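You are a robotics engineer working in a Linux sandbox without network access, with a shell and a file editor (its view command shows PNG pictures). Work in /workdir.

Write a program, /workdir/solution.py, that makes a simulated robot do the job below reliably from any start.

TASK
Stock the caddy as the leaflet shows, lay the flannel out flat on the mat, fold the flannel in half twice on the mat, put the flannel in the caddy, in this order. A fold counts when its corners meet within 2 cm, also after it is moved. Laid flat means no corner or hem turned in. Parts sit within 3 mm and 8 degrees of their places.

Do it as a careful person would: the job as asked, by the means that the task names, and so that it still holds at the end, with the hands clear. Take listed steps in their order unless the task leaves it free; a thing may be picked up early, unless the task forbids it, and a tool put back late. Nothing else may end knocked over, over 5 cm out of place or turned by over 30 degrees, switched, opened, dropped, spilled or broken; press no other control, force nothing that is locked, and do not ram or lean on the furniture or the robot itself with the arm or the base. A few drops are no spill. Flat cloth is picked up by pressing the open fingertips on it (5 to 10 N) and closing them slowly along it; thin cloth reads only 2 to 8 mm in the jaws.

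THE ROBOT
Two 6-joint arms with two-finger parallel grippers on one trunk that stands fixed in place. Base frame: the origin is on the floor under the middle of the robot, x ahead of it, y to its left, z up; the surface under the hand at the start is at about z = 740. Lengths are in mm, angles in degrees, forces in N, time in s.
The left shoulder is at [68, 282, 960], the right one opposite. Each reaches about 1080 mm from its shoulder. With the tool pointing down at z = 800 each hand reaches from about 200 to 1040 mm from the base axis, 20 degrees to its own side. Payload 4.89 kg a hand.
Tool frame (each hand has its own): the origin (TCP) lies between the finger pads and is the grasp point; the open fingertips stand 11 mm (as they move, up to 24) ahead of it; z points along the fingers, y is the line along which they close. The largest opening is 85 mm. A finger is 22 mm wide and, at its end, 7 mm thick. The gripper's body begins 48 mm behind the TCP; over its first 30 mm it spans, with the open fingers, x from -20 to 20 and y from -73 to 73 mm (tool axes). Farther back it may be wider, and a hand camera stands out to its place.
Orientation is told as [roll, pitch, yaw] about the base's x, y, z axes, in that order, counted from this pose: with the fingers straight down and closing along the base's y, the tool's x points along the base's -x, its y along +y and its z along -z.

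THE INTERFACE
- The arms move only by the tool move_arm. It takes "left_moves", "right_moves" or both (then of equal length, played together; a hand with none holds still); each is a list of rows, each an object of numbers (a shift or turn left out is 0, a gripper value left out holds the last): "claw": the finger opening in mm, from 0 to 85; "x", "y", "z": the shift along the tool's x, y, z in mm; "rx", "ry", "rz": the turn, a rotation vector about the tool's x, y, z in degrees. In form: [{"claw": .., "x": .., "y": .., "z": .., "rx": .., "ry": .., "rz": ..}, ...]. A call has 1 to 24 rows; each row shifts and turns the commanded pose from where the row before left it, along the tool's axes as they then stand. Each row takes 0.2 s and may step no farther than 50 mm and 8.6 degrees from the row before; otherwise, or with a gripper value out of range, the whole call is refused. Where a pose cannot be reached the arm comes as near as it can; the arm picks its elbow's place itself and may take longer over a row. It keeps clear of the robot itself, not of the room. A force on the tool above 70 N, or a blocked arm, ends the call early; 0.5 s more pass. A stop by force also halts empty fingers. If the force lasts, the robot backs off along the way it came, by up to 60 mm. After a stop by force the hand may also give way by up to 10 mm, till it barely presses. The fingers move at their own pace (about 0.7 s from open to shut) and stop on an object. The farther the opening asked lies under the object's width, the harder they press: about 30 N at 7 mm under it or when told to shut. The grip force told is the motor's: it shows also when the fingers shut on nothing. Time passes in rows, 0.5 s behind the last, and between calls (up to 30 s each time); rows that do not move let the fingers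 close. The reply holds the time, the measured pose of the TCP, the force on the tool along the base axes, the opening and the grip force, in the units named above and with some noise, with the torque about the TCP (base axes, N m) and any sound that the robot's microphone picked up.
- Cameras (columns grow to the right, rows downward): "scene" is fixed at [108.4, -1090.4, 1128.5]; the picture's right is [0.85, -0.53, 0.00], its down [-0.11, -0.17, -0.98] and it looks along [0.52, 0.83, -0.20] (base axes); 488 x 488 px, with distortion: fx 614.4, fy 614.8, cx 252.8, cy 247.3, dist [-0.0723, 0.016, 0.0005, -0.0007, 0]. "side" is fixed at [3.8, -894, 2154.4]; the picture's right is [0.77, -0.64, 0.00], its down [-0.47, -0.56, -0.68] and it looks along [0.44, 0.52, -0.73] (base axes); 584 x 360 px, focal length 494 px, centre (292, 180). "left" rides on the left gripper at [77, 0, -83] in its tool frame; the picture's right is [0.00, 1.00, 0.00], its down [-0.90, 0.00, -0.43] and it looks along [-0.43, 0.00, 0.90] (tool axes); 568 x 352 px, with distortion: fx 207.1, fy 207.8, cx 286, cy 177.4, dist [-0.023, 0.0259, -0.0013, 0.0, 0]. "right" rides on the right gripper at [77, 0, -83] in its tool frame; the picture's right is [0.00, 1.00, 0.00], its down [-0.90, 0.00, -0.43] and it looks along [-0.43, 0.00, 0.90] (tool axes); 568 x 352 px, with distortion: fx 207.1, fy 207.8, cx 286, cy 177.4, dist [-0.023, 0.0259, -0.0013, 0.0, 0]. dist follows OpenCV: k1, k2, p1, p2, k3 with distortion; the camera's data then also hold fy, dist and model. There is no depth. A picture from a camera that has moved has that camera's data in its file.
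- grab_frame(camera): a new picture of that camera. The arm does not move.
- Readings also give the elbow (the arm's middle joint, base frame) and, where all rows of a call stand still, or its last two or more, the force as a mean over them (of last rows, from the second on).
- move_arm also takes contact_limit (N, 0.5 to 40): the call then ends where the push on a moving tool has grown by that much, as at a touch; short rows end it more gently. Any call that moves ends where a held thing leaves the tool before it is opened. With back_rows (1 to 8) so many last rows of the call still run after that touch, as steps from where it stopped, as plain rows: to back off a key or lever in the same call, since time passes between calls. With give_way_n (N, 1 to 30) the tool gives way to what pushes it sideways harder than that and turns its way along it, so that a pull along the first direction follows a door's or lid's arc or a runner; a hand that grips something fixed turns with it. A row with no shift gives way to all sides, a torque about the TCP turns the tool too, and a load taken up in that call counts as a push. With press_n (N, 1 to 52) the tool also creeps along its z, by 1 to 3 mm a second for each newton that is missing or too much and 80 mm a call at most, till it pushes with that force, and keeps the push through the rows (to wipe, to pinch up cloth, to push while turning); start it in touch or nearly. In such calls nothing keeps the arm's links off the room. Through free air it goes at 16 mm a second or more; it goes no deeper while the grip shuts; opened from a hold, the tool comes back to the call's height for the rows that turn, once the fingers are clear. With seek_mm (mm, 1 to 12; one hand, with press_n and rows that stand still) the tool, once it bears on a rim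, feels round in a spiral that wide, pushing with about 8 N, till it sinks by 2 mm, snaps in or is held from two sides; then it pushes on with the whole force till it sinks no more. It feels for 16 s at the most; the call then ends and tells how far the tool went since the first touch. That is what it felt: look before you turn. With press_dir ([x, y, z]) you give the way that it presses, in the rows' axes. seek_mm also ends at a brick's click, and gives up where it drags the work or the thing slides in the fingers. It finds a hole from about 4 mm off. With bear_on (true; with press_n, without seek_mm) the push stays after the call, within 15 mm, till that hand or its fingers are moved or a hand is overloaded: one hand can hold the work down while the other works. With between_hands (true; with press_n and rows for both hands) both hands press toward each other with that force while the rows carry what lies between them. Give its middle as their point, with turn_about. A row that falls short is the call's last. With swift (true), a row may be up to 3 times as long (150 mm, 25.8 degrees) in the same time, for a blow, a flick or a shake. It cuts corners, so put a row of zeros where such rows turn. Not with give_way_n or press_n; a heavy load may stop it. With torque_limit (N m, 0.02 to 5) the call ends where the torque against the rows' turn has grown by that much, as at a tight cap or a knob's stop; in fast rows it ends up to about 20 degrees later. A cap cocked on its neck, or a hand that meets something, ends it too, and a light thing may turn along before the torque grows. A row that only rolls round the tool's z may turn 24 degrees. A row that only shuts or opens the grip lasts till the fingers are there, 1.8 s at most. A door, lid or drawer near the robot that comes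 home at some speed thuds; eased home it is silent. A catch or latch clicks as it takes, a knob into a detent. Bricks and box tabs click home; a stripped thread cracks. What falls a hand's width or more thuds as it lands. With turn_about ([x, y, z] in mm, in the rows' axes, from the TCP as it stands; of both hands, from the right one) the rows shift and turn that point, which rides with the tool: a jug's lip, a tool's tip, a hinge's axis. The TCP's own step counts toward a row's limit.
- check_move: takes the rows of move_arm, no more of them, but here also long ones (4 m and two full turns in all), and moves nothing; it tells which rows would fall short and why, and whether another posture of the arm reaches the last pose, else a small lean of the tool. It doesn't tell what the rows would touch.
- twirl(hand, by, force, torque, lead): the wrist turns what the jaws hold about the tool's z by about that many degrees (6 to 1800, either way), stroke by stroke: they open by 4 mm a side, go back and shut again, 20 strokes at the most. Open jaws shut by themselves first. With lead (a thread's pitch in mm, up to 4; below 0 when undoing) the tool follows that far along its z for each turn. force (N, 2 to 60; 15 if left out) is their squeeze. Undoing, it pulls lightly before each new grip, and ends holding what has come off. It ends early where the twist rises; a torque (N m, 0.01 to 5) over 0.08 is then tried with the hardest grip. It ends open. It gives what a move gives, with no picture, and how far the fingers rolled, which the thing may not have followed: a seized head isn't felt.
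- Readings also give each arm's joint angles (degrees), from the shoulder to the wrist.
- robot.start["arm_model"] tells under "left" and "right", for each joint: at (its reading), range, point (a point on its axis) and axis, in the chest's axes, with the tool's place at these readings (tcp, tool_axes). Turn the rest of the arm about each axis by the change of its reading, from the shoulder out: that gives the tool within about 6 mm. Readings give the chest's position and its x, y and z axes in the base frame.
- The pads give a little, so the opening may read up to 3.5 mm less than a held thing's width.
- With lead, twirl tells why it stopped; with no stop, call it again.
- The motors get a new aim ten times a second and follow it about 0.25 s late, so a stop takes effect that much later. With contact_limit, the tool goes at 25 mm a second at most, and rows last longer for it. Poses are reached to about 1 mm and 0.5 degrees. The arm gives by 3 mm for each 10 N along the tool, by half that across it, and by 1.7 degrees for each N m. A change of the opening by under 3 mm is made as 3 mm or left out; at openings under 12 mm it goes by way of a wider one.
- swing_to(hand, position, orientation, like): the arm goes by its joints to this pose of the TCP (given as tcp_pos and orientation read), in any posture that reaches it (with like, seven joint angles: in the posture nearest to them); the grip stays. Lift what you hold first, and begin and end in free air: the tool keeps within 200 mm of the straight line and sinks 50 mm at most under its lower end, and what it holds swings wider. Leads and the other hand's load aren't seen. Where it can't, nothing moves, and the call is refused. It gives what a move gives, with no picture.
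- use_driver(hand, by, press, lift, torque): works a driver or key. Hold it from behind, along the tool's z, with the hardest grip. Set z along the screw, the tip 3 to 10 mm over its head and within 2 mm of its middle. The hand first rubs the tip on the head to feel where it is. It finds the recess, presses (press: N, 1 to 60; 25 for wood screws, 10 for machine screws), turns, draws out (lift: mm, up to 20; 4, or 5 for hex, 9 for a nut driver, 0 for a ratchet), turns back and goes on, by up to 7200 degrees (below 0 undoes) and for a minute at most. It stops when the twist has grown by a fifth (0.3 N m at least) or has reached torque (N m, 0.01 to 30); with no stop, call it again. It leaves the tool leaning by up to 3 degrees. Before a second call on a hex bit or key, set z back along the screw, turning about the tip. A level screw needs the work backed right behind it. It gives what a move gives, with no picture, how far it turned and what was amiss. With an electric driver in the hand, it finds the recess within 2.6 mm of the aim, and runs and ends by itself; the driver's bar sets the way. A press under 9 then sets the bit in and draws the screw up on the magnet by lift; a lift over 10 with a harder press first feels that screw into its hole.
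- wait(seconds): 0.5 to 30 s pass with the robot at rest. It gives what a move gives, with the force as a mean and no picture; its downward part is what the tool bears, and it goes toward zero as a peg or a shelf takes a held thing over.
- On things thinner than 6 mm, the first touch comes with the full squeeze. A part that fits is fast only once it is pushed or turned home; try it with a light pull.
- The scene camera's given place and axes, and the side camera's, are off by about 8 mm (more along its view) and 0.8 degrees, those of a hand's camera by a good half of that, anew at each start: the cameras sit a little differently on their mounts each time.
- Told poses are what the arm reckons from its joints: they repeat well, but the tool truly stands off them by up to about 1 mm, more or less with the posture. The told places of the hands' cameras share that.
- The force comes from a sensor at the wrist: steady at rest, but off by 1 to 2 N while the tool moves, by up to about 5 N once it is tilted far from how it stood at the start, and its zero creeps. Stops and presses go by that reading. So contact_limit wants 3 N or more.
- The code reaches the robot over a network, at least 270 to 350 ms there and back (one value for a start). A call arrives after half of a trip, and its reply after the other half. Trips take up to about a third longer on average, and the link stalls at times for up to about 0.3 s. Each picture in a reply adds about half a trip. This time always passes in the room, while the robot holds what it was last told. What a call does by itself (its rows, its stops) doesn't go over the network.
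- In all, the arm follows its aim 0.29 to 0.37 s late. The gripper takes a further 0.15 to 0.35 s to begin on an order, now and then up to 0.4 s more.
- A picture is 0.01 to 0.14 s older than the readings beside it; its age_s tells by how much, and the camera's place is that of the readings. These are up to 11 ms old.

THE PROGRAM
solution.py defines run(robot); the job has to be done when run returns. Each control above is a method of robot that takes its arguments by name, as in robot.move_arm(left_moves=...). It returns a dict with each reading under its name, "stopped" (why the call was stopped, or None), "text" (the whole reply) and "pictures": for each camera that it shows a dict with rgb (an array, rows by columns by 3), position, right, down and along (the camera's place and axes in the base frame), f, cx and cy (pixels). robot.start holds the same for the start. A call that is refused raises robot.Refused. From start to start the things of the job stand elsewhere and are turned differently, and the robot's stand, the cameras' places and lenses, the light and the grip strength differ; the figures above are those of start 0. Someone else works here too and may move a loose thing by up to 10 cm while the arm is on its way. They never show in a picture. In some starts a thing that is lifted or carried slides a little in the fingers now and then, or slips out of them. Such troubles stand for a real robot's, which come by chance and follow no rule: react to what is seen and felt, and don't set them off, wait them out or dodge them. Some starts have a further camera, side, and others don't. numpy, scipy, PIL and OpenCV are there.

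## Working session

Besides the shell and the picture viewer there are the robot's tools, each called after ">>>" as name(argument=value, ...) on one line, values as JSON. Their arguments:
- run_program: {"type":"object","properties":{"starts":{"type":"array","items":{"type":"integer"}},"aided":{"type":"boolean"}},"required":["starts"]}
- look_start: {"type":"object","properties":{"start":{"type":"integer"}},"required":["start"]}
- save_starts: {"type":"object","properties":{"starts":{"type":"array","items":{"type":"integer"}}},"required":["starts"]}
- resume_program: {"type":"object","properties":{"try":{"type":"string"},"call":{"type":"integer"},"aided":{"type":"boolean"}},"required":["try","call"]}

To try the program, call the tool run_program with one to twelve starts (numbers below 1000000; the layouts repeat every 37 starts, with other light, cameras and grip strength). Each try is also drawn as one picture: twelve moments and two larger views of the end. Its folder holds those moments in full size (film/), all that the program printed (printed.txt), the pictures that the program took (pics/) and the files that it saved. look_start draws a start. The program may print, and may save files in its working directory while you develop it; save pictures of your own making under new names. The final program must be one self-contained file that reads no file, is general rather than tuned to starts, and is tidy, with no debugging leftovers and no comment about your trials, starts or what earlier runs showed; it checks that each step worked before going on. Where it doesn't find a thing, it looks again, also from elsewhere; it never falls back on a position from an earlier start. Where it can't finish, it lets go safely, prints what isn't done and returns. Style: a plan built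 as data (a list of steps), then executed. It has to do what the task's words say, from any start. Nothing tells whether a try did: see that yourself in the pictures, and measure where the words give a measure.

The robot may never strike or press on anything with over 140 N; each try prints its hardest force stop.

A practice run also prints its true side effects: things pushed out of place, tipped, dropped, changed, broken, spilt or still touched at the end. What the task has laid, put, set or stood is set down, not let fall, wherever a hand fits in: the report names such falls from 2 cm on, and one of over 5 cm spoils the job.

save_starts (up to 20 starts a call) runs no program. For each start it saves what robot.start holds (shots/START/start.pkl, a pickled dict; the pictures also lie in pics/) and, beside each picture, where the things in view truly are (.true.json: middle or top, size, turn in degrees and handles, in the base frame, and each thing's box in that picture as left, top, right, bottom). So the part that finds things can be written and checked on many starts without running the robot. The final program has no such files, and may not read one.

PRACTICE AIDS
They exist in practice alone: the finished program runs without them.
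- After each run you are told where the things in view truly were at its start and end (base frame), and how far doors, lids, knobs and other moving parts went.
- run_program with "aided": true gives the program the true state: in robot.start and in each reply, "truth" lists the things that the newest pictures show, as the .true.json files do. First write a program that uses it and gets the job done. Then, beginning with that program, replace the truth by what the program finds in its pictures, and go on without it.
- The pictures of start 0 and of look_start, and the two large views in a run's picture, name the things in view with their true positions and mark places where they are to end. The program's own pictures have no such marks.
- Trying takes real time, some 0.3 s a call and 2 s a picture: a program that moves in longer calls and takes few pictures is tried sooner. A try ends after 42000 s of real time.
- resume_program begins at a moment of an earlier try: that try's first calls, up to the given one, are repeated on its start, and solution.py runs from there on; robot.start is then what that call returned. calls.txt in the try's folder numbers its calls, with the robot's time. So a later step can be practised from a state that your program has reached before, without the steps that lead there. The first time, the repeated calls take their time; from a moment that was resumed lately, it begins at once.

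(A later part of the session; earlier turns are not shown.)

```bash
cd /workdir && sed -n 330,620p src/f_fold.py
```

```text
    def draw_out(self, tip):
        """Lift the flannel by this tip and draw it across the mat; returns the tip that trails behind."""
        def on_diagonal(ahead, rise):
            return self.held("left", (ahead, ahead + 12, rise), 225)

        self.take({"left": (tip, CORNER_PINCH, 0.0)})
        path = [shifted(self.rig.aim["left"], 150 * UP), on_diagonal(80, 435)] + [on_diagonal(30, 435)] * 4
        self.carry({"left": path + [on_diagonal(65, 385), on_diagonal(232, 170), on_diagonal(327, 25)]}, step=38)
        self.go({"right": [self.reaching("right", (40, 60, 200), 45.0)]}, claw={"right": 50})
        log("TAILPIC")  #D
        outline = self.outline("right", (100, 120), 190)
        return tip_at(outline, extreme(outline, 225))

    def take_diagonal(self, tip):
        """Get the flannel by two opposite corners."""
        for least in (390, 385, 375, 365, 340):
            tip = self.draw_out(tip)
            length = norm(tip.point - self.fingertips("left")[:2])
            log("TAIL", tip.point, tip.inward, length)  #D
            if length > least and tip.point[0] > max(-35, tip.point[1] - 135) and self.has_room("right", tip, 45.0):
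                return self.take({"right": (tip, CORNER_PINCH, 45.0)})
            self.rig.grip({"left": [50]})
            self.go({"left": [shifted(self.rig.aim["left"], 80 * UP)], "right": [CLEAR]})
        raise Mishap

    def open_up(self, outline):
        """Get the heaped flannel by two neighbouring corners and smooth it: lay it as a triangle, and take the left hand to the apex."""
        tips = [tip_at(outline, extreme(outline, angle)) for angle in (233, 180, 135, 45)]
        tips = [tip for tip in tips if tip.point.min() > -20 and self.has_room("left", tip, 0.0)]
        if not tips:
            return self.fetch(outline)
        self.take_diagonal(tips[(self.tried.count(self.open_up) - 1) % len(tips)])
        span = self.span() - 10
        leans = leans_of(self.holding((260, 30, 290), 90, span + 20))

        def poses(span, ahead=260.0, rise=290.0):
            return self.holding((ahead, 30, rise), 90, span, min(1.0, rise / 250) * leans)

        self.follow([poses(span, 90, 150), poses(span)], step=35)
        span = self.stretch(poses, span, min(span + 70, 430), 1.5)
        log("LAY triangle", span)  #D
        self.follow([poses(span, 260, 255), poses(span, 150, 130), poses(span, 50, 40), poses(span, 15, 12)], step=35)
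        self.let_go(["left"])
        outline = self.overview(["left"])
        apex = tip_at(outline, extreme(outline, 0))
        way = 70 * heading(bearing(apex.point - self.fingertips("right")[:2]) - 96)
        self.press_on({"left": at_height(apex.inside(34), 0.0)})
        self.slide({"left": way})
        outline = self.overview(["left"])
        self.take({"left": (tip_at(outline, extreme(outline, -15)), CORNER_PINCH, 0.0)})
        log("SPAN", self.span())  #D
        if not 170 < self.span() < 320:
            raise Mishap
        self.draw_over_edge()

    def smooth(self, outline):
        """Take the open flannel by its near corners and smooth it."""
        right, _, _, left = corners_of(outline)
        along = bearing(left - right)
        self.take({"right": (Tip(right, along - 45), CORNER_PINCH, 45.0), "left": (Tip(left, along - 135), CORNER_PINCH, -45.0)})
        self.draw_over_edge()

    def draw_over_edge(self):
        """Hang the held hem before the table and draw the flannel up over the edge, which smooths out its other end."""
        span, turn = self.span() - 10, 90 - self.along()

        def poses(span, ahead=-50.0, rise=335.0, share=0.0):
            lean = np.array([[8.0, 0.0], [30.0, 22.0]]) * min(1.0, rise / 150)
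            return self.holding((ahead, MARGIN + 12, rise), 90 - share * turn, span, lean)

        self.follow([poses(span, 35, 150, 1.0), poses(span, 35, 300, 0.7), poses(span, 10, 335, 0.35), poses(span)], step=35)
        span = self.stretch(poses, span, 310)
        log("LAY edge", span)  #D
        self.follow([poses(span, *station) for station in ((-80, 335), (-80, 170), (200, 200), (235, 150), (235, 20))], step=30)
        self.rig.grip(dict.fromkeys(HANDS, [30]))
        self.go({hand: [shifted(self.rig.aim[hand], (-10, -10, 70))] for hand in HANDS})
        self.tried.clear()

    def fling(self, outline):
        """Lift the near hem, pull it taut, fling the flannel out over the mat and draw it back."""
        self.take_by_faces(self.draw_near(ends_of(outline)), ((15.0, -90.0), (40.0, -90.0)))
        place = np.array([0.0, MARGIN + CLOTH / 2, 0.0])

        def poses(wider, ahead=136.0, rise=317.0):
            return self.hem_at(place, ahead, rise, 40.0, wider)

        self.follow([poses(-3, 26, 147), poses(-3)], step=35)
        wider = self.stretch(poses, -3, 30, 1.5)
        log("LAY fling", wider)  #D
        self.follow([poses(wider, 186)] * 4)
        self.follow([poses(wider, *station) for station in FLING], step=149, turn=25, swift=True)
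        self.release_hem(place, (*FLING[-1], 40.0), -28.0)
        self.flings += 1

    def brush_corners(self, outline):
        """Sweep outward over the corners that do not show whole; that turns back those that stand up or lie on top."""
        self.park("right")
        for k, gap in enumerate(misfit(outline, self.corners)[:, 0]):
            if gap > WHOLE:
                low = 11.0 if gap < 10.5 else 4.5
                log("BRUSH", k, gap)  #D
                self.stroke("left", self.corners, k, ((2 * gap + 20, 24), (2 * gap + 20, low), (2 * gap + 9, low), (2 * gap - 9, 12), (-6, low + 2), (-6, 30)))

    def iron_corners(self, outline):
        """Press down the corners that show whole; one that curls under would only be creased."""
        self.park("right")
        for k in np.flatnonzero(misfit(outline, self.corners)[:, 0] < WHOLE + 1):
            log("IRON", k)  #D
            self.iron("left", self.corners, k)

    def corner_gaps(self, outline):
        """How much each corner lacks, if the flannel lies square and with straight hems; else None."""
        if coverage(outline) < 0.9:
            return None
        self.corners = square_of(outline)
        sides, strays = sides_of(self.corners), misfit(outline, self.corners)
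        log("FLAT?", coverage(outline), sides, strays[:, 5:-4].max(), strays[:, 0])  #D
        square = sides.min() > CLOTH - 7 and sides.max() < CLOTH + 16 and strays[:, 5:-4].max() < 9.7
        return strays[:, 0] if square else None

    def ways_for(self, outline):
        """The ways to go on with a flannel that has this outline, best first; none if it lies flat."""
        gaps, corners, ironed = self.corner_gaps(outline), corners_of(outline), self.iron_corners in self.tried
        whole = gaps is not None and gaps.max() < 9.7 + 1.5 * ironed + 2.5 * (self.flings > 5)
        if whole and ironed:
            return []
        hem, bow = sides_of(corners)[3], misfit(outline, corners)[3].max()
        log("HEM", hem, coverage(outline), bow)  #D
        opened = 265 < hem < 335 and coverage(outline) > 0.4
        pinchable = corners[[0, 3], 0].min() > -15 and self.has_room("right", Tip(corners[0], 45.0), 45.0)
        suits = {self.brush_corners: gaps is not None and WHOLE < gaps.max() < 24,
                 self.iron_corners: whole,
                 self.fling: opened and hem > 285 and bow < 14 and corners[0, 1] > -12,
                 self.smooth: opened and pinchable}
        return [way for way in suits if suits[way] and way not in self.tried] + [self.open_up]

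    def spread(self):
        """Open, smooth, fling, brush and iron the flannel, whichever its outline calls for and has not just been tried, until it lies flat."""
        self.tried, self.flings = [], 0
        self.put_down()
        for _ in range(40):
            try:
                outline = self.overview()
                ways = self.ways_for(outline)
                if not ways:
                    return
                if self.rig.reading["t"] > LIMIT and ways[0] not in (self.brush_corners, self.iron_corners): raise Failed("LIMIT")  #D
                self.tried.append(ways[0])
                ways[0](outline)
            except Mishap:
                where()  #D
                self.put_down()
        raise Failed("the flannel would not lie flat")


# ---------------------------------------------------------------- folding the flannel

LAY_HALF = ((63, 318, 0),) * 4 + ((63, 297, 0), (42, 279, -3), (-33, 258, -10), (-141, 224, -22), (-191, 190, -30), (-198, 155, -30))
DRAW_HALF = ((-135, 130, 30), (-165, 180, 20), (-191, 190, 10), (-198, 155, 10))
STACK_PINCHES = (Pinch(30.0, 78.0), Pinch(28.0, 78.0, -15.0), Pinch(36.0, 82.0, 12.0), Pinch(34.0, 84.0))
LIFT_STACK = ((52, 80), (72, 145), (95, 230))
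LAY_STACK = ((-135, 240), (-135, 215), (-120, 190), (-70, 160), (10, 92), (60, 44), (92, 12))


class Folder(Spreader):
    """Folds the flannel and puts it away."""

    def lower_hem(self, place, width):
        """Bring the held hem over the one that lies about at this place; returns that one's right and left end, and whether they lie out."""
        self.carry(self.hem_path(place, [(-61, 64, -20)]), step=25)
        tips = {hand: Tip(placed((0, SIDE[hand] * width / 2), place), place[2] - SIDE[hand] * 135) for hand in HANDS[::-1]}
        outlines = {hand: self.outline(hand, tip.point, 110) for hand, tip in tips.items()}
        ends = np.array([tip.squared(outlines[hand]) for hand, tip in tips.items()])
        log("LOWER", *ends, [norm(outlines[hand] - end).min().round(1) for hand, end in zip(tips, ends)])  #D
        return ends, all(norm(outlines[hand] - end).min() < 13 for hand, end in zip(tips, ends))

    def lay_on(self, ends, bites, layers):
        """Lay the held hem on the one that has these ends."""
        goal = line_between(*ends - np.outer(bites, heading(line_between(*ends)[2]))) - LAYER * (layers - 1) * np.array([2, 1, 0])
        stations = (-35, 36, -25), (0, 13 + 3 * layers, -27)
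        self.carry(self.hem_path(goal, stations), step=15)
        self.release_hem(goal, stations[-1], 20, layers)

    def check_folds(self, outline, length, width):
        """Make sure that the flannel lies as a neat oblong of this size."""
        self.corners = square_of(outline)
        misses, strays = sides_of(self.corners) - (length, width, length, width), misfit(outline, self.corners)
        log("FOLDED", sides_of(self.corners), strays.max(axis=1), self.corners.round().tolist())  #D
        if misses.min() < -12 or misses.max() > 18 or strays.max() > 16:
            raise Mishap

    def fold_once(self):
        """Lift the flannel by its near hem, turn it a quarter, and lay it double, with one end over the table's edge."""
        start, width, bites = self.take_by_faces(self.draw_near(self.corners[[0, 3]]), ((26.0, 90.0), (35.0, 90.0)))
        top, place = np.array([70.0, start[1], 0.0]), np.array([BRINK - OVERHANG + 7 + width / 2, 55.0, -90.0])
        self.follow([self.hem_at(start, 55, 157, 40), self.hem_at(top, 0, 318, 20)]
                    + [self.hem_at(top + share * (place - top), 60 * share, 318, 20 * (1 - share)) for share in (0.25, 0.5, 0.75, 1.0)], step=30)
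        for play in (6, 6, 9, 12):
            self.carry(self.hem_path(place, LAY_HALF), step=25)
            ends, whole = self.lower_hem(place, width)
            miss = BRINK - OVERHANG - ends[0, 0]
            if whole and abs(miss) < play:
                self.lay_on(ends, bites, 1)
                return self.check_folds(self.overview(), CLOTH, CLOTH / 2)
            self.carry(self.hem_path(place, [(-28, 183, -10)]))
            place[0] += 0.85 * miss
        raise Mishap

    def fold_again(self):
        """Draw the doubled flannel back by its near end and lay that on the far end, as far in on the mat as the right arm reaches."""
        start, width, bites = self.take_by_faces(self.corners[[0, 3]], ((-22.0, 90.0), (34.0, 90.0)), 2)
        hem = np.array([CLOTH / 2 + 5, start[1], 0.0])
        hem[0] -= max(norm((carried(self.mat, hem) - shoulder("right"))[:2]) - 1040, 0)
        place = hem.copy()
        for _ in range(4):
            self.carry(self.hem_path(place, DRAW_HALF), step=25)
            ends, _ = self.lower_hem(hem, width)
            miss = ends[:, 0].mean() - hem[0]
            if miss < 6:
                self.lay_on(ends, bites, 2)
                self.check_folds(self.overview(), CLOTH / 2, CLOTH / 2)
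                return self.iron("left", self.corners, 1, 2 * LAYER)
            place[0] -= miss
        raise Mishap

    def straddle(self, tip, pinch):
        """Press the open fingertips on the mat to both sides of this tip, and shut them on it."""
        rig = self.rig
        self.go({"left": [self.over("left", tip, pinch, 0.0, rise) for rise in (45, 15, 0)]})
        for _ in range(3):
            rig.move({"left": [self.over("left", tip, pinch._replace(opening=rig.opening("left")), 0.0, -6.3)]})
            if not rig.shut_in_place("left"):
                break
        self.reversed["left"] = 180.0 * (abs(wrap(tip.inward - rig.aim["left"][5])) > 90)

    def lifted(self, tip, depth, rise):
        return self.held("left", at_height(tip.inside(depth), rise), 135, 25 * heading(-45))

    def stays_behind(self, tip):
        """Whether the right hand's camera still shows cloth where this tip lay."""
        view = self.rig.look("right")
        log("BEHIND", view.sample(cloth_mask(view, 1), carried(self.mat, grid(tip.inside(26), (11, 11), 1.0, LAYER))).mean())  #D
        return view.sample(cloth_mask(view, 1), carried(self.mat, grid(tip.inside(26), (11, 11), 1.0, LAYER))).mean() > 0.15

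    def take_stack(self, tip):
        """Lift the corner in which all four layers end; if one of them stays behind, lay the others back and take them anew."""
        rig = self.rig
        self.go({"right": [at_least(rig.aim["right"], 900), self.reaching("right", (150, -200, 200), 0.0)]}, claw={"right": 85})
        for pinch in STACK_PINCHES:
            self.go({"left": [at_least(rig.aim["left"], 850), self.over("left", tip, pinch._replace(lean=0.0), 0.0, 85)]}, claw={"left": pinch.opening})
            tip = tip._replace(point=tip.squared(self.outline("left", tip.point, 90)))
            log("STACK", tuple(pinch), tip.point)  #D
            self.straddle(tip, pinch)
            log("HOLDS stack", rig.opening("left"))  #D
            rig.look("right")  #D
            rig.move({"left": [self.lifted(tip, *LIFT_STACK[0])]}, step=20)
            if self.holds("left") and not self.stays_behind(tip):
                return tip
            rig.move({"left": [self.over("left", tip, pinch._replace(opening=0.0), 0.0, 1)]}, step=20)
            rig.grip({"left": [pinch.opening]})
        raise Mishap

    def stow(self):
        """Lift the folded flannel by its open corner and lay it along the diagonal of the caddy's tray."""
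        rig, tray, outward = self.rig, self.bench.in_caddy(TRAY_MIDDLE), heading(-45)
        tray = at_height(carried(np.linalg.inv(self.mat), at_height(tray, MAT_TOP)), tray[2] - self.bench.mat[2])
        self.check_folds(self.overview(), CLOTH / 2, CLOTH / 2)
        tip = self.take_stack(inward_from(self.corners, 1))
        self.park("right")
        self.carry({"left": [self.lifted(tip, *station) for station in LIFT_STACK[1:]]}, step=25)
        rig.look("scene")  #D
        self.carry({"left": [self.held("left", at_height(tray[:2] + way * outward, rise), 135, 15 * outward) for way, rise in LAY_STACK]}, step=20)
        rig.grip({"left": [55]})
        self.go({"left": [shifted(rig.aim["left"], 80 * UP)]}, step=25)
        self.check_tray(tray)
        self.iron("right", np.array([placed(corner, tray) for corner in self.corners]), 1, TRAY_FLOOR - MAT_TOP + 2 * LAYER)
        self.check_tray(tray)

    def check_tray(self, tray):
        """Make sure that the flannel lies as a neat square within the walls of the tray."""
        goals = {"left": PARKED["left"], "right": self.reaching("right", at_height(tray[:2] + (40, 0), 200), 0.0)}
        self.go({hand: [at_least(self.rig.aim[hand], 880), goals[hand]] for hand in HANDS}, claw={"right": 85})
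        log("STOWED")  #D
        outline = outline_in(self.rig.look("right"), self.mat @ level_frame(tray, 10.0), (0, 0), 160, 1)
        self.check_folds(outline, CLOTH / 2, CLOTH / 2)
        if np.abs(outline).max() > 112:
            raise Mishap
```

```bash
cd /workdir && cat src/d_bench.py src/c_see.py src/g_plan.py
```

```text
# ---------------------------------------------------------------- the things

TABLE = 740.0
MAT_SIZE, MAT_TOP = (376.0, 396.0), TABLE + 2
CADDY_SIZE, WALL_TOP, RACK_TOP, PIN_TOP = (300.0, 236.0), TABLE + 31, TABLE + 27.7, TABLE + 48
TRAY_MIDDLE, TRAY_FLOOR, SOCKET_FLOOR = (-32.0, 0.0), TABLE + 6, TABLE + 8
SLOTS = [(118.0, 94.0), (118.0, 58.0), (118.0, 22.0)]
PINS = [(118.0, -14.0), (118.0, -48.0)]
RECESS = (118.0, -90.0)
WOOD = (0.32, -0.43)
TABS = [(u + end, v) for u, v in SLOTS for end in (-22.5, 22.5)]


def caddy_shape(spacing):
    tray = prism(rectangle((-32, 0), (236, 236), 0.2), TABLE, WALL_TOP, spacing)
    rack = prism(rectangle((118, 0), (64, 236), 0.2), TABLE, RACK_TOP, spacing)
    return np.vstack([tray[tray[:, 0] < 80], rack[rack[:, 0] > 92]])


MAT_SHAPE = prism(rectangle((0, 0), MAT_SIZE, 6), TABLE, MAT_TOP, 20)
CADDY_SHAPE = caddy_shape(14)
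RACK_SHAPE = np.vstack([caddy_shape(6), marking(circle(38.4) + RECESS, RACK_TOP)]
                       + [marking(rectangle(tab, (7, 22), 0.2), RACK_TOP) for tab in TABS])
STANCES = (np.eye(3), turn_matrix("y", 90), turn_matrix("z", 90) @ turn_matrix("x", 90))
LABEL_HALF, LID, BEVEL = 73.0, 10.0, 0.25


class Kind(NamedTuple):
    """A sort of part. Its frame lies in its middle, with z upward when it stands; its tone is relative to the table's."""
    name: str
    size: tuple
    tone: tuple
    seat_level: float

    @property
    def round(self):
        return self.size[0] == self.size[1]

    @property
    def core(self):
        """The stretch of its axis that has the tone."""
        return (self.size[2] / 2 - LID if self is POT else -self.size[2] / 2), self.size[2] / 2

    def extent(self, stance):
        return np.abs(STANCES[stance] @ self.size)

    def frame(self, place, level, stance=0):
        return level_frame(place, level + self.extent(stance)[2] / 2) @ frame(np.zeros(3), STANCES[stance])

    def block_round(self, own):
        """The upright box round a part that has this frame."""
        yaw = bearing(own[:, np.argmin(np.abs(own[2, :3]))])
        size = np.abs(turn_matrix("z", -yaw) @ own[:3, :3]) @ self.size
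        return Block(at_height(own[:, 3], yaw), size[:2], own[2, 3] + size[2] / 2, 1.0, own[2, 3] - size[2] / 2)

    @lru_cache
    def shape(self):
        outline = circle(self.size[0]) if self.round else rectangle((0, 0), self.size[:2], 1.5)
        shape = prism(outline, *self.core, 4.5, crease=True)
        if self is POT:
            seam = shape[:, 8] == -1
            shape[seam, 6:9], shape[seam, 12] = shape[seam, 9:12], True
            body = prism(0.98 * outline, -self.size[2] / 2, self.core[0], 4.5)
            shape = np.vstack([shape, body[body[:, 8] != 1]])
        shape[:, :3] -= BEVEL * np.abs(shape[:, 8:9]) * (shape[:, 6:9] + shape[:, 9:12])
        return shape


STICKS = (Kind("red stick", (30.0, 20.0, 62.0), (0.87, -0.24, -0.47), SOCKET_FLOOR),
          Kind("green stick", (30.0, 20.0, 62.0), (-0.21, -0.55, 0.15), SOCKET_FLOOR),
          Kind("white stick", (30.0, 20.0, 62.0), (0.18, -0.16, 0.65), SOCKET_FLOOR))
DRUM = Kind("felt drum", (26.0, 26.0, 28.0), (0.21, -0.29, 0.54), RACK_TOP)
POT = Kind("polish pot", (36.0, 36.0, 48.0), (0.18, -0.16, -0.55), SOCKET_FLOOR)


class Part:
    """A part: its kind, its seat in the caddy's frame, and where and how it was last seen at rest."""

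    def __init__(self, kind, seat):
        self.kind, self.seat, self.seated = kind, seat, False
        self.place, self.level, self.stance = None, TABLE, 0

    @property
    def frame(self):
        return self.kind.frame(self.place, self.level, self.stance)

    @property
    def block(self):
        size = self.kind.extent(self.stance)
        rounding = size[0] / 2 if self.kind.round and self.stance == 0 else 0.0
        return Block(self.place, size[:2] - 2 * rounding, self.level + size[2], rounding)


# ---------------------------------------------------------------- seeing the things

def likeness(tones, wanted, shade=0.0):
    """How like the wanted tone the tones are (0 to 1); they may be darker by the shade."""
    misses = tones - wanted
    misses[..., 2] -= np.clip(misses[..., 2], -shade, 0)
    return np.exp(-0.5 * ((misses / (np.array([0.06, 0.06, 0.25]) + 0.12 * np.abs(wanted))) ** 2).sum(axis=-1))


def grid(middle, half, cell, z):
    x, y = np.meshgrid(*[c + np.arange(-h, h + 1e-6, cell) for c, h in zip(middle[:2], half)], indexing="ij")
    return np.dstack([x, y, np.full_like(x, z)])


def layers(views, images, points, blocks=()):
    """What each view's image shows at a two-dimensional array of points; NaN where it does not see them."""
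    return np.array([np.where(in_sight(view, points, blocks), view.sample(image, points), np.nan) for view, image in zip(views, images)])


def mean_seen(values, axis=None):
    return np.nansum(values, axis=axis) / (np.isfinite(values).sum(axis=axis) + 0.3)


def contrast(image, inner, outer):
    return cv2.filter2D(image, -1, inner / inner.sum() - outer / outer.sum(), borderType=cv2.BORDER_REPLICATE)


def bare_table(views):
    """For each view, the silhouette of all that hides the blue table top."""
    points, silhouettes = grid((800, 50), (200, 550), 8.0, TABLE), []
    for own in ([view for view in views if view.hand == hand] for hand in HANDS):
        blues = [view.tones[..., 1] - view.tones[..., 0] for view in own]
        level = np.percentile(np.concatenate([view.sample(blue, points)[view.shows(points)] for view, blue in zip(own, blues)]), 92)
        silhouettes += [Silhouette(view, (blue - level + 0.3) / 0.18) for view, blue in zip(own, blues)]
    return silhouettes


def footprint(views, size):
    """The rough place of a rectangle of this size that hides the table top; None if there is none."""
    points, plain = grid((850, 100), (380, 700), 4.0, TABLE), bare_table(views)
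    bare = np.sort(np.nan_to_num(layers(plain, [view.outside for view in plain], points)), axis=0)[-2]
    best = (0.4, None)
    for yaw in np.arange(-30.0, 31.0, 2.0):
        gap = Block(np.array([0, 0, yaw]), size, 0).gap(grid((0, 0), (280, 280), 4.0, 0))
        score = contrast(bare, np.abs(gap - 6) < 7, np.abs(gap + 14) < 13)
        if score.max() > best[0]:
            best = (score.max(), at_height(points.reshape(-1, 3)[score.argmax()], yaw))
    log("footprint", *best)  #D
    return best[1]


def calibrate(views, fingers, mat, caddy):
    """How both cameras sit on their mounts, and the exact places of mat and caddy; None if the pictures do not fit."""
    plain = bare_table(views)
    pads = [(view, view.pads(), np.eye(4)) for view in fingers]

    def sights(values, pictures):
        for view in pictures + fingers:
            view.mount(values[:12].reshape(2, 6)[HANDS.index(view.hand)])
        things = (MAT_SHAPE, level_frame(values[12:15])), (CADDY_SHAPE, level_frame(values[15:]))
        return [(view, *thing) for view in pictures for thing in things]

    spread = [4, 4, 6, 0.5, 0.5, 0.5] * 2 + [10, 10, 3] * 2
    values, _ = fit(lambda trial: sights(trial, plain), np.r_[np.zeros(12), mat, caddy], spread, (20, 12, 6))
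    values, _ = fit(lambda trial: sights(trial, views), values, spread, (4, 3))
    values, quality = fit(lambda trial: sights(trial, views) + pads, values, spread, (6, 4, 2.5, 2))
    log("calibration", quality, np.round(values, 2).tolist())  #D
    return (dict(zip(HANDS, values[:12].reshape(2, 6))), values[12:15], values[15:]) if quality > 0.75 else None


class Bench:
    """What is known of the things on the table."""

    def __init__(self):
        self.mat = self.caddy = None
        self.table_tones = {}
        self.parts = []

    def colours(self, view):
        return view.tones - self.table_tones[view.hand]

    def in_caddy(self, spot):
        return at_height(placed(spot, self.caddy), self.caddy[2])

    def level(self, points):
        """The height of the surface under the points."""
        gaps = [Block(place, size, 0).gap(points) for place, size in ((self.caddy, CADDY_SIZE), (self.mat, MAT_SIZE))]
        return np.select([gaps[0] < 0, gaps[1] < 0], [TRAY_FLOOR, MAT_TOP], TABLE)

    def caddy_blocks(self):
        walls = [((u, 0), (9, 236)) for u in (-145.5, 81.5)] + [((-32, v), (236, 9)) for v in (-113.5, 113.5)]
        return [Block(self.in_caddy((118, 0)), (64, 236), RACK_TOP)] + [Block(self.in_caddy(spot), size, WALL_TOP) for spot, size in walls]

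    def part_blocks(self, without):
        return [part.block for part in self.parts if part is not without and part.place is not None]

    def blocks(self, without):
        """What stands in the way of this part."""
        pins = [Block(self.in_caddy(pin), (0, 0), PIN_TOP, 3) for pin in PINS if pin != without.seat]
        return self.caddy_blocks() + pins + self.part_blocks(without)

    def learn_table(self, views):
        points = grid(self.caddy, (160, 500), 6.0, TABLE)
        for hand in HANDS:
            seen = np.vstack([view.sample(view.tones, points)[view.shows(points)] for view in views if view.hand == hand])
            blue = seen[:, 1] - seen[:, 0]
            self.table_tones[hand] = np.median(seen[blue > np.percentile(blue, 95) - 0.2], axis=0)

    def read_rack(self, views):
        """List the parts in the leaflet's order, each stick with the slot that is marked in its colour."""
        points = np.insert(placed(TABS, self.caddy), 2, RACK_TOP, axis=1).reshape(3, 2, 3)
        marks = np.column_stack([np.nanmedian(layers(views, [self.colours(view)[..., k] for view in views], points), axis=(0, 2)) for k in (0, 1)])
        slots, kinds = optimize.linear_sum_assignment(norm(marks[:, None] - np.array([kind.tone[:2] for kind in STICKS])))
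        self.parts = [Part(STICKS[kind], SLOTS[slot]) for slot, kind in zip(slots, kinds)] + [Part(DRUM, pin) for pin in PINS] + [Part(POT, RECESS)]

    def refit_caddy(self, views, blocks, guess=None, near=None):
        """Fit the caddy where it was last seen, or at the guess; with near, only by its edges round that spot of it."""
        place = self.caddy if guess is None else guess
        shape = RACK_SHAPE if near is None else RACK_SHAPE[norm(RACK_SHAPE[:, :2] - near) < 105]
        woods = [Silhouette(view, (norm(self.colours(view)[..., :2] - WOOD) - 0.1) / 0.16) for view in views]
        for pictures, spread, searches in ((woods, (6, 6, 2), (14, 8, 4)), (views, (2, 2, 0.5), (2.5, 2))):
            p0, q0 = place, locals().get("quality")  #D
            place, quality = fit(lambda trial: [(view, shape, level_frame(trial)) for view in pictures], place, spread, searches, blocks)
        log("caddy", q0, quality, np.round(place, 2).tolist(), (p0 - self.caddy)[:2], (place - p0)[:2])  #D
        if quality > 0.5:
            self.caddy = place
            for part in self.parts:
                if part.seated:
                    part.place = self.in_caddy(part.seat)
        return quality > 0.5

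    def match(self, part, views, place, stance, search=5):
        """Fit the part near the place: how well outline and colour agree (0 to 1), the place and the level."""
        kind, blocks = part.kind, self.blocks(part)
        level = part.level if part.seated else float(self.level(place))
        spread = (6, 6, 1e-3 if kind.round and stance == 0 else 30)
        place, quality = fit(lambda trial: [(view, kind.shape(), kind.frame(trial, level, stance)) for view in views],
                             place, spread, (search, 3, 2), blocks)
        inside = [(x, y, kind.core[1] - z) for x in (-7, 7) for y in (-6, 6) for z in (2, 0.3 * np.ptp(kind.core))]
        points = carried(kind.frame(place, level, stance), [inside])
        colour = mean_seen(layers(views, [likeness(self.colours(view), kind.tone, 0.6) for view in views], points, blocks))
        log("   match", kind.name, stance, quality, colour, np.round(place, 1).tolist())  #D
        return quality * (colour > 0.3), place, level

    def refit(self, part, views):
        """Bring the part's place up to date; False if it is not seen there."""
        quality, place, _ = self.match(part, views, part.place, part.stance)
        if quality > 0.55:
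            part.place = place
        return quality > 0.55

    def read_label(self, pot, views):
        """Turn the standing pot's frame so that its label faces along -x."""
        angles = np.arange(0.0, 360.0, 2.0)
        rim = np.insert(heading(angles).T, 2, 0, axis=1)
        points = pot.frame[:3, 3] + rim * pot.kind.size[0] / 2 + np.array([-3.0, 3.0, 9.0])[:, None, None] * UP
        white = layers(views, [likeness(self.colours(view), STICKS[2].tone, 0.7) for view in views], points, self.blocks(pot))
        toward = np.array([view.position for view in views])[:, None, None] - points
        weights = np.clip((toward * rim).sum(axis=-1) / norm(toward) - 0.15, 0, 1) / norm(toward) ** 2
        votes = np.nansum(weights * (np.minimum(white, 0.6) - 0.3), axis=(0, 1))
        scores = (np.abs(wrap(angles[:, None] - angles)) < LABEL_HALF) @ votes
        pot.place[2] = wrap(bearing(heading(angles) @ np.exp((scores - scores.max()) / np.abs(votes).max())) + 180)
        log("   label", pot.place[2])  #D

    def candidates(self, part, views, points, stance):
        """The places among the points where the part's colour fills the room that it would take up, best first."""
        kind, size, solid = part.kind, part.kind.extent(stance), [Block(self.caddy, CADDY_SIZE, RACK_TOP)]
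        if stance == 0:
            heights = size[2] / 2 + np.linspace(max(kind.core[0] + 2, 10 - size[2] / 2), kind.core[1] - 2, 2 + 2 * (size[2] > 50))
        else:
            heights, size = size[2] * np.array([0.4, 0.8]), np.array([np.ptp(kind.core), size[1]])
        level, images = self.level(points), [likeness(self.colours(view), kind.tone, 0.6) for view in views]
        filled = np.mean([mean_seen(layers(views, images, points + (level + z)[..., None] * UP, self.caddy_blocks()[:1]), 0) for z in heights], axis=0)
        bare = layers(views, [likeness(self.colours(view), np.zeros(3), 0.8) for view in views], points + TABLE * UP, solid)
        free = np.maximum(np.nan_to_num(bare).max(axis=0), 0.6 * (level > TABLE))
        taken = np.any([block.gap(points) < 6 for block in self.caddy_blocks() + self.part_blocks(part)], axis=0)
        found, round_about = [], kind.round and stance == 0
        for yaw in np.arange(0.0, 1.0 if round_about else 180.0, 22.5):
            shape = Block(np.array([0, 0, yaw]), *(((0, 0), 0, size[0] / 2) if round_about else (size[:2], 0)))
            gap = shape.gap(grid((0, 0), (51, 51), 3.0, 0))
            ring = np.abs(gap - 11) < 5
            score = contrast(filled, gap < 0, ring) * np.clip(cv2.filter2D(free, -1, ring / ring.sum()) / 0.3 - 0.8, 0, 1) * ~taken
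            peaks = (score == ndimage.maximum_filter(score, 11)) & (score > 0.12)
            found += [(value, at_height(point, yaw)) for value, point in zip(score[peaks], points[peaks])]
        best = []
        for value, place in sorted(found, key=lambda item: -item[0]):
            if all(norm((place - other)[:2]) > 20 for other in best) and len(best) < 3:
                best.append(place)
                log("   candidate", kind.name, stance, value, place)  #D
        return best

    def search(self, part, views, middle, half):
        """Look for the part, standing or lying, in this stretch of the table; False if it is not there."""
        kind, points, best = part.kind, grid(middle, half, 3.0, 0.0), (0.55,)
        for stance in range(2 if kind.round else 3):
            for spot in self.candidates(part, views, points, stance):
                middle = at_height(spot, TABLE + 25)
                nearest = sorted(views, key=lambda view: norm(view.position - middle) + 1e3 * (not view.shows(middle)))[:4]
                turns = (0, 180) if stance and kind is POT else (0,) if kind.round or stance else (0, 45, 90, 135)
                for yaw in spot[2] + np.array(turns):
                    guess = at_height(spot[:2] - np.mean(kind.core) * heading(yaw) * (stance > 0), yaw)
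                    best = max(best, (*self.match(part, nearest, guess, stance), stance), key=lambda result: result[0])
                if best[0] > 0.8:
                    break
            if best[0] > 0.8:
                break
        if len(best) > 1:
            _, part.place, part.level, part.stance = best
        return len(best) > 1


# ---------------------------------------------------------------- seeing the flannel

CLOTH, LAYER = 310.0, 3.0


def cloth_mask(view, shine):
    """The pixels that show the flannel: those that are plainly yellow, and the warm ones within so many pixels of them."""
    rgb = cv2.GaussianBlur(view.rgb, (0, 0), 0.7) + 4
    logs = np.log(rgb)
    rgb /= np.exp(np.median((logs - logs[..., 1:2])[np.ptp(logs, axis=-1) < 0.3], axis=0))
    red, green, blue = np.moveaxis(np.log(rgb), -1, 0)
    amount = (rgb[..., 0] + rgb[..., 1]) / 2 - rgb[..., 2]
    yellow = ndimage.binary_opening(((green - blue) - 0.6 * np.abs(red - green) > 0.32) & (amount > 12))
    warm = (green - blue > np.maximum(0.18, red - green + 0.03)) & (red - blue > 0.25) & (amount > 10)
    mask = ndimage.binary_dilation(yellow, iterations=shine, mask=warm)
    inner = ndimage.binary_erosion(mask, iterations=2)
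    return inner | (mask & (amount > 0.45 * ndimage.maximum_filter(amount, 5)))


def outline_in(view, ground, middle, half, shine=8):
    """The flannel's outline round the middle, as plane points in the frame of the ground."""
    points = grid(middle, (half, half), 1.0, LAYER)
    patch = ndimage.binary_opening(view.sample(cloth_mask(view, shine), carried(ground, points)) > 0.5)
    contours = cv2.findContours(patch.astype(np.uint8), cv2.RETR_EXTERNAL, cv2.CHAIN_APPROX_NONE)[0]
    best = max(contours, key=cv2.contourArea, default=None)
    if best is None or cv2.contourArea(best) < 600:
        raise Mishap
    return points[best[:, 0, 1], best[:, 0, 0], :2]


def extreme(points, angle, band=1.5):
    reach = points @ heading(angle)
    return points[reach > reach.max() - band].mean(axis=0)


def coverage(outline):
    """The share of the open flannel's area that this outline holds."""
    return cv2.contourArea(outline.astype(np.float32)) / CLOTH ** 2


class Tip(NamedTuple):
    """A point of the flannel's outline, and the direction from there into the cloth."""
    point: np.ndarray
    inward: float

    def inside(self, depth):
        return self.point + depth * heading(self.inward)

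    def offsets(self, outline, reach):
        """How far inward and how far aside the outline's points within reach lie."""
        near = outline[norm(outline - self.point) < reach] - self.point
        if len(near) < 20:
            raise Mishap
        return near @ heading(self.inward), near @ heading(self.inward + 90)

    def refound(self, outline):
        """The same tip on this outline."""
        depth, aside = self.offsets(outline, 45.0)
        rank = depth + 0.25 * np.abs(aside)
        best = rank < rank.min() + 1.5
        return self._replace(point=self.inside(depth[best].mean()) + aside[best].mean() * heading(self.inward + 90))

    def squared(self, outline):
        """The point in which the two edges beside this square corner meet, also if the corner is turned in."""
        point, sides = self.refound(outline).point, (self.inward - 45, self.inward + 45)
        for along, inward in (sides, sides[::-1]):
            with suppress(Mishap):
                point = point + np.median(Tip(point + 35 * heading(along), inward).offsets(outline, 25.0)[0]) * heading(inward)
        return point


def tip_at(outline, point):
    """The tip at this point of the outline; it points along the middle between its two sides."""
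    near = outline[norm(outline - point) < 45] - point
    return Tip(point, bearing((near / np.maximum(norm(near), 10)[:, None]).sum(axis=0)))


def corner_toward(outline, angle):
    """The square corner of the outline that points along this bearing."""
    return Tip(extreme(outline, angle), angle + 180).squared(outline)


def ends_of(outline):
    """The right and the left end of the outline's near side."""
    return np.array([corner_toward(outline, angle) for angle in (225, 135)])


def corners_of(outline):
    """The corners of an outline that lies about square: near right, far right, far left, near left."""
    return np.array([extreme(outline, angle) for angle in (225, 315, 45, 135)])


def square_of(outline):
    """The same corners, as the points in which the lines along the four sides meet."""
    corners, lines = corners_of(outline), []
    for start, end in zip(corners, np.roll(corners, -1, axis=0)):
        share, aside = (outline - start) @ unit(end - start) / max(norm(end - start), 1.0), (outline - start) @ across(unit(end - start))
        side = outline[(np.abs(share - 0.5) < 0.35) & (np.abs(aside) < 40)]
        if len(side) < 20:
            raise Mishap
        dx, dy, x, y = cv2.fitLine(side.astype(np.float32), cv2.DIST_HUBER, 0, 0.01, 0.01).ravel()
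        lines.append([dy, -dx, dy * x - dx * y])
    return np.array([np.linalg.lstsq(pair[:, :2], pair[:, 2], rcond=None)[0] for pair in np.stack([np.roll(lines, 1, axis=0), lines], 1).astype(float)])


def inward_from(corners, k):
    """The tip at one of these corners."""
    return Tip(corners[k], bearing(corners.mean(axis=0) - corners[k]))


def sides_of(corners):
    return norm(np.roll(corners, -1, axis=0) - corners)


def misfit(outline, corners):
    """How far the sides between the corners are from the outline, for 30 points on each side."""
    sides = np.linspace(corners, np.roll(corners, -1, axis=0), 30, axis=1)
    return spatial.cKDTree(outline).query(sides)[0]


# ---------------------------------------------------------------- the job

ROUNDS = 4


class Step(NamedTuple):
    """What a step is for, the action that does and checks it, and the step to go back to if it goes wrong."""
    text: str
    action: Callable
    back_to: str = ""


def plan_for(stocker, folder):
    spread = "lay the flannel out flat"
    return [Step("find the mat, the caddy and the parts", stocker.survey),
            *[Step(f"seat {name}", partial(stocker.try_to_stock, index)) for index, name in enumerate(SEAT_NAMES)],
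            Step("seat the parts that had to wait", stocker.stock_the_rest),
            Step(spread, folder.spread),
            Step("fold the flannel in half", folder.fold_once, spread),
            Step("fold the flannel in half again", folder.fold_again, spread),
            Step("see where the caddy stands", stocker.revisit),
            Step("put the flannel in the caddy", folder.stow, spread),
            Step("take the hands clear", partial(let_go_safely, stocker.rig))]


def let_go_safely(rig):
    """Set down whatever a hand still holds, open the hands and take them out of the way."""
    for hand in HANDS:
        if rig.reading[hand + "_grasp_force"] > 5 and rig.opening(hand) > 0.45:
            rig.move({hand: [shifted(rig.aim[hand], (TABLE + 20 - rig.aim[hand][2]) * UP)]}, contact_limit=5.0)
            rig.grip({hand: [min(rig.opening(hand) + 12, 85)]})
    rig.move({hand: [at_least(rig.aim[hand], 930), PARKED[hand]] for hand in HANDS})


def run(robot):
    rig, bench = Rig(robot), Bench()
    folder = Folder(rig, bench)
    plan = plan_for(Stocker(rig, bench), folder)
    texts, index, rounds = [step.text for step in plan], 0, 1
    try:
        while index < len(plan):
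            try:
                log("STEP", texts[index], rig.reading["t"])  #D
                plan[index].action()
                index += 1
            except Mishap:
                where()  #D
                rig.look("scene")  #D
                rounds += 1
                if rounds > ROUNDS or not plan[index].back_to:
                    folder.put_down()
                    raise Failed("it went wrong at every try") from None
                index = texts.index(plan[index].back_to)
    except (Failed, robot.Refused) as error:
        print(f"Stopped: {error}. Not done: {'; '.join(texts[index:-1])}.")
        log("FAILED", error)  #D
        let_go_safely(rig)
    finally:  #D
        pickle.dump(_PICS, open("pics.pkl", "wb"))  #D
```

```bash
cd /workdir && ls runs | tail -30; grep -h "left the tool" runs/056_start1/log.txt | cut -c1-260 | head -5; grep -n "LOWER" runs/056_start{6,24,8,15,9,3,5,13,14}/log.txt | cut -c1-200; cat dev/exp21.py; cat dev/lw.py; cat dev/lw2.py
```

```text
053_start24
053_start25
053_start4
053_start5
053_start6
054_start8
055_start12
055_start15
055_start16
055_start17
055_start18
055_start21
055_start22
055_start23
055_start25
055_start26
055_start8
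055_start9
056_start0
056_start1
056_start13
056_start14
056_start15
056_start18
056_start24
056_start3
056_start5
056_start6
056_start8
056_start9
   t 383.2 w 15 n 1  stopped in row 1 (right hand): the held thing left the tool; the commanded pose is now the measured one L [600.2 307.3 758.4  47.1 -24.8  79.9] F[ 2.   2.1 -1.6] o16.1 g0.2 R [600.1 178.4 757.1  43.5  38.3 106.4] F[ 1.1 -2.2 -0.6] o16.1 g0
SHORT stopped in row 1 (right hand): the held thing left the tool; the commanded pose is now the measured one
runs/056_start6/log.txt:237:LOWER [-26.5  47. ] [281.5  51. ] [np.float64(1.0), np.float64(2.8)]
runs/056_start6/log.txt:244:LOWER [-63.3  54. ] [263.7  51. ] [np.float64(5.1), np.float64(2.8)]
runs/056_start6/log.txt:251:LOWER [-29.9  46. ] [280.1  52. ] [np.float64(1.4), np.float64(2.2)]
runs/056_start6/log.txt:258:LOWER [-63.9  56. ] [264.1  53. ] [np.float64(4.5), np.float64(1.4)]
runs/056_start24/log.txt:240:LOWER [-21.5  48. ] [281.5  52. ] [np.float64(1.0), np.float64(5.0)]
runs/056_start24/log.txt:247:LOWER [-64.6  56. ] [256.4  50. ] [np.float64(6.7), np.float64(4.2)]
runs/056_start24/log.txt:254:LOWER [-32.1  48. ] [274.5  52. ] [np.float64(2.8), np.float64(4.6)]
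runs/056_start24/log.txt:261:LOWER [-61.2  55. ] [261.8  52. ] [np.float64(6.0), np.float64(5.0)]
runs/056_start8/log.txt:190:LOWER [-47.5  58. ] [272.5  57. ] [np.float64(2.8), np.float64(2.0)]
runs/056_start8/log.txt:220:LOWER [140.3  52.6] [143.3 210.6] [np.float64(1.0), np.float64(1.0)]
runs/056_start8/log.txt:225:LOWER [137.3  52.6] [140.3 210.6] [np.float64(1.4), np.float64(1.4)]
runs/056_start15/log.txt:197:LOWER [-42.5  49. ] [273.5  54. ] [np.float64(5.4), np.float64(1.4)]
runs/056_start15/log.txt:227:LOWER [149.4  49.6] [153.4 208.6] [np.float64(0.0), np.float64(1.4)]
runs/056_start15/log.txt:232:LOWER [136.4  50.6] [141.4 208.6] [np.float64(0.0), np.float64(1.0)]
runs/056_start9/log.txt:210:LOWER [-43.5  51. ] [273.5  50. ] [np.float64(6.3), np.float64(1.0)]
runs/056_start9/log.txt:240:LOWER [168.   43.2] [171.  202.2] [np.float64(2.0), np.float64(1.0)]
runs/056_start9/log.txt:245:LOWER [160.   43.2] [162.  201.2] [np.float64(2.0), np.float64(0.0)]
runs/056_start3/log.txt:207:LOWER [-39.5  51. ] [275.5  53. ] [np.float64(3.6), np.float64(6.3)]
runs/056_start3/log.txt:214:LOWER [-54.3  52. ] [266.7  50. ] [np.float64(4.2), np.float64(4.5)]
runs/056_start3/log.txt:221:LOWER [-42.5  49. ] [275.5  52. ] [np.float64(3.6), np.float64(5.4)]
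runs/056_start3/log.txt:251:LOWER [172.   50.5] [171.  206.5] [np.float64(2.2), np.float64(1.0)]
runs/056_start3/log.txt:256:LOWER [162.   50.5] [161.  206.5] [np.float64(1.4), np.float64(1.0)]
runs/056_start5/log.txt:243:LOWER [-36.  48.] [281.5  52. ] [np.float64(5.4), np.float64(4.0)]
runs/056_start5/log.txt:250:LOWER [-53.3  54. ] [270.7  52. ] [np.float64(3.6), np.float64(4.1)]
runs/056_start5/log.txt:280:LOWER [160.   52.6] [158.  209.6] [np.float64(1.0), np.float64(1.0)]
runs/056_start13/log.txt:233:LOWER [-42.5  61.5] [274.5  54. ] [np.float64(9.0), np.float64(1.0)]
runs/056_start13/log.txt:263:LOWER [172.   53.7] [174.  209.7] [np.float64(1.0), np.float64(1.0)]
runs/056_start13/log.txt:268:LOWER [162.   53.7] [164.  209.7] [np.float64(1.0), np.float64(0.0)]
runs/056_start14/log.txt:304:LOWER [-43.5  63. ] [273.5  58. ] [np.float64(3.0), np.float64(2.0)]
runs/056_start14/log.txt:334:LOWER [169.   57.7] [168.  212.7] [np.float64(1.4), np.float64(0.0)]
runs/056_start14/log.txt:339:LOWER [164.   57.7] [163.  212.7] [np.float64(1.4), np.float64(0.0)]

LIMIT = 480
VARIANTS = (Pinch(30.0, 78.0), Pinch(28.0, 78.0, -15.0), Pinch(36.0, 82.0, 12.0))
_stays = Folder.stays_behind


def forced(self, tip):
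    self.trials = getattr(self, "trials", 0) + 1
    return _stays(self, tip) or self.trials <= FORCED


Folder.stays_behind = forced


def run(robot):
    global STACK_PINCHES, FORCED
    rig, bench = Rig(robot), Bench()
    folder = Folder(rig, bench)
    try:
        start = known(robot, rig, bench)
        k = sorted(STATES).index(start)
        order = [VARIANTS[(k + i) % 3] for i in range(3)]
        FORCED = (3, 3, 1, 0)[k // 3]
        STACK_PINCHES = {3: order[:2] + [Pinch(12.0, 70.0, -15.0) if k < 3 else order[2]] + order, 1: order + order, 0: order + order}[FORCED]
        for _ in range(2):
            try:
                log("STEP lay the flannel out flat", rig.reading["t"])
                folder.spread()
                log("STEP fold the flannel in half", rig.reading["t"])
                folder.fold_once()
                log("STEP fold the flannel in half again", rig.reading["t"])
                folder.fold_again()
                break
            except Mishap:
                where()
                if rig.reading["t"] > 380:
                    raise
        log("STEP put the flannel in the caddy", rig.reading["t"])
        folder.stow()
        tray = bench.in_caddy(TRAY_MIDDLE)
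        tray = at_height(carried(np.linalg.inv(folder.mat), at_height(tray, MAT_TOP)), tray[2] - bench.mat[2])
        folder.stroke("right", np.array([placed(corner, tray) for corner in folder.corners]), 1, ((20, 24), (3, 8)), TRAY_FLOOR - MAT_TOP + 2 * LAYER)
        rig.grip({"right": [0] * 4}, press_n=IRON_FORCE, press_dir=downward(rig.aim["right"]))
        folder.go({"right": [shifted(rig.aim["right"], 50 * UP)]}, step=25)
        log("VAR tip iron")
        folder.check_tray(tray)
    except (Mishap, Failed, robot.Refused):
        where()
        log(__import__("sys").exc_info()[1])
        rig.look("scene")
    finally:
        pickle.dump(_PICS, open("pics.pkl", "wb"))
# stow story: true corners (sorted by layer as they lay after fold 2) at each picture from the last FOLDED before the stow
import sys,re,numpy as np
for run in sys.argv[1:]:
    L=open(f'/workdir/runs/{run}/log.txt').read().split('\n'); cal=[l for l in L if l.startswith('calibration')][-1]; mat=np.array(eval(cal[cal.index('['):]))[12:14]-[188,198]
    idx=[i for i,l in enumerate(L) if l.startswith('STEP put')]
    if not idx: continue
    print('==',run); order=None; prev=None; tag=''
    for l in L[idx[-1]:]:
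        if l.startswith(('HOLDS','VAR','MISHAP','SHORT','LOST')): tag+=' '+l[:40]
        if l.startswith('   pic') and '[[' in l:
            c=np.array(eval(l[l.index('[['):l.index(']]')+2]),float)-[*mat,742]
            if order is None: order=np.argsort(c[:,2])
            c=c[order]
            if prev is not None and np.abs(c-prev).max()<3: continue
            prev=c; D=np.linalg.norm(c[:,None]-c,axis=-1).max(); m=np.median(c,0)
            print('p%-3s %-5s'%tuple(l.split()[1:3]),'at %4d,%4d,%3d '%tuple(m),' '.join('%3d,%3d,%3d|'%tuple(x) for x in c-m),'max %2d'%D,tag); tag=''
# stack trials: true corners at each picture in the stow
import sys,re,numpy as np
for run in sys.argv[1:]:
    L=open(f'/workdir/runs/{run}/log.txt').read().split('\n'); cal=[l for l in L if l.startswith('calibration')][-1]; mat=np.array(eval(cal[cal.index('['):]))[12:14]-[188,198]
    idx=[i for i,l in enumerate(L) if l.startswith('STEP put')]
    if not idx: continue
    print('==',run); order=None; prev=None; tag=''
    for l in L[idx[0]:]:
        if l.startswith(('HOLDS','VAR','MISHAP','SHORT','LOST','STACK','BEHIND')): print('      ',l[:70])
        if 'stopped' in l: print('      ',l[:120])
        if l.startswith('   pic') and '[[' in l:
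            c=np.array(eval(l[l.index('[['):l.index(']]')+2]),float)-[*mat,742]
            if order is None: order=np.argsort(c[:,2])
            c=c[order]
            if prev is not None and np.abs(c-prev).max()<2: continue
            prev=c; D=np.linalg.norm(c[:,None]-c,axis=-1).max(); m=np.median(c,0)
            print('p%-3s %-5s'%tuple(l.split()[1:3]),'at %4d,%4d,%3d '%tuple(m),' '.join('%3d,%3d,%3d|'%tuple(x) for x in c-m),'max %2d'%D)
        if l.startswith('MISHAP'): break
```

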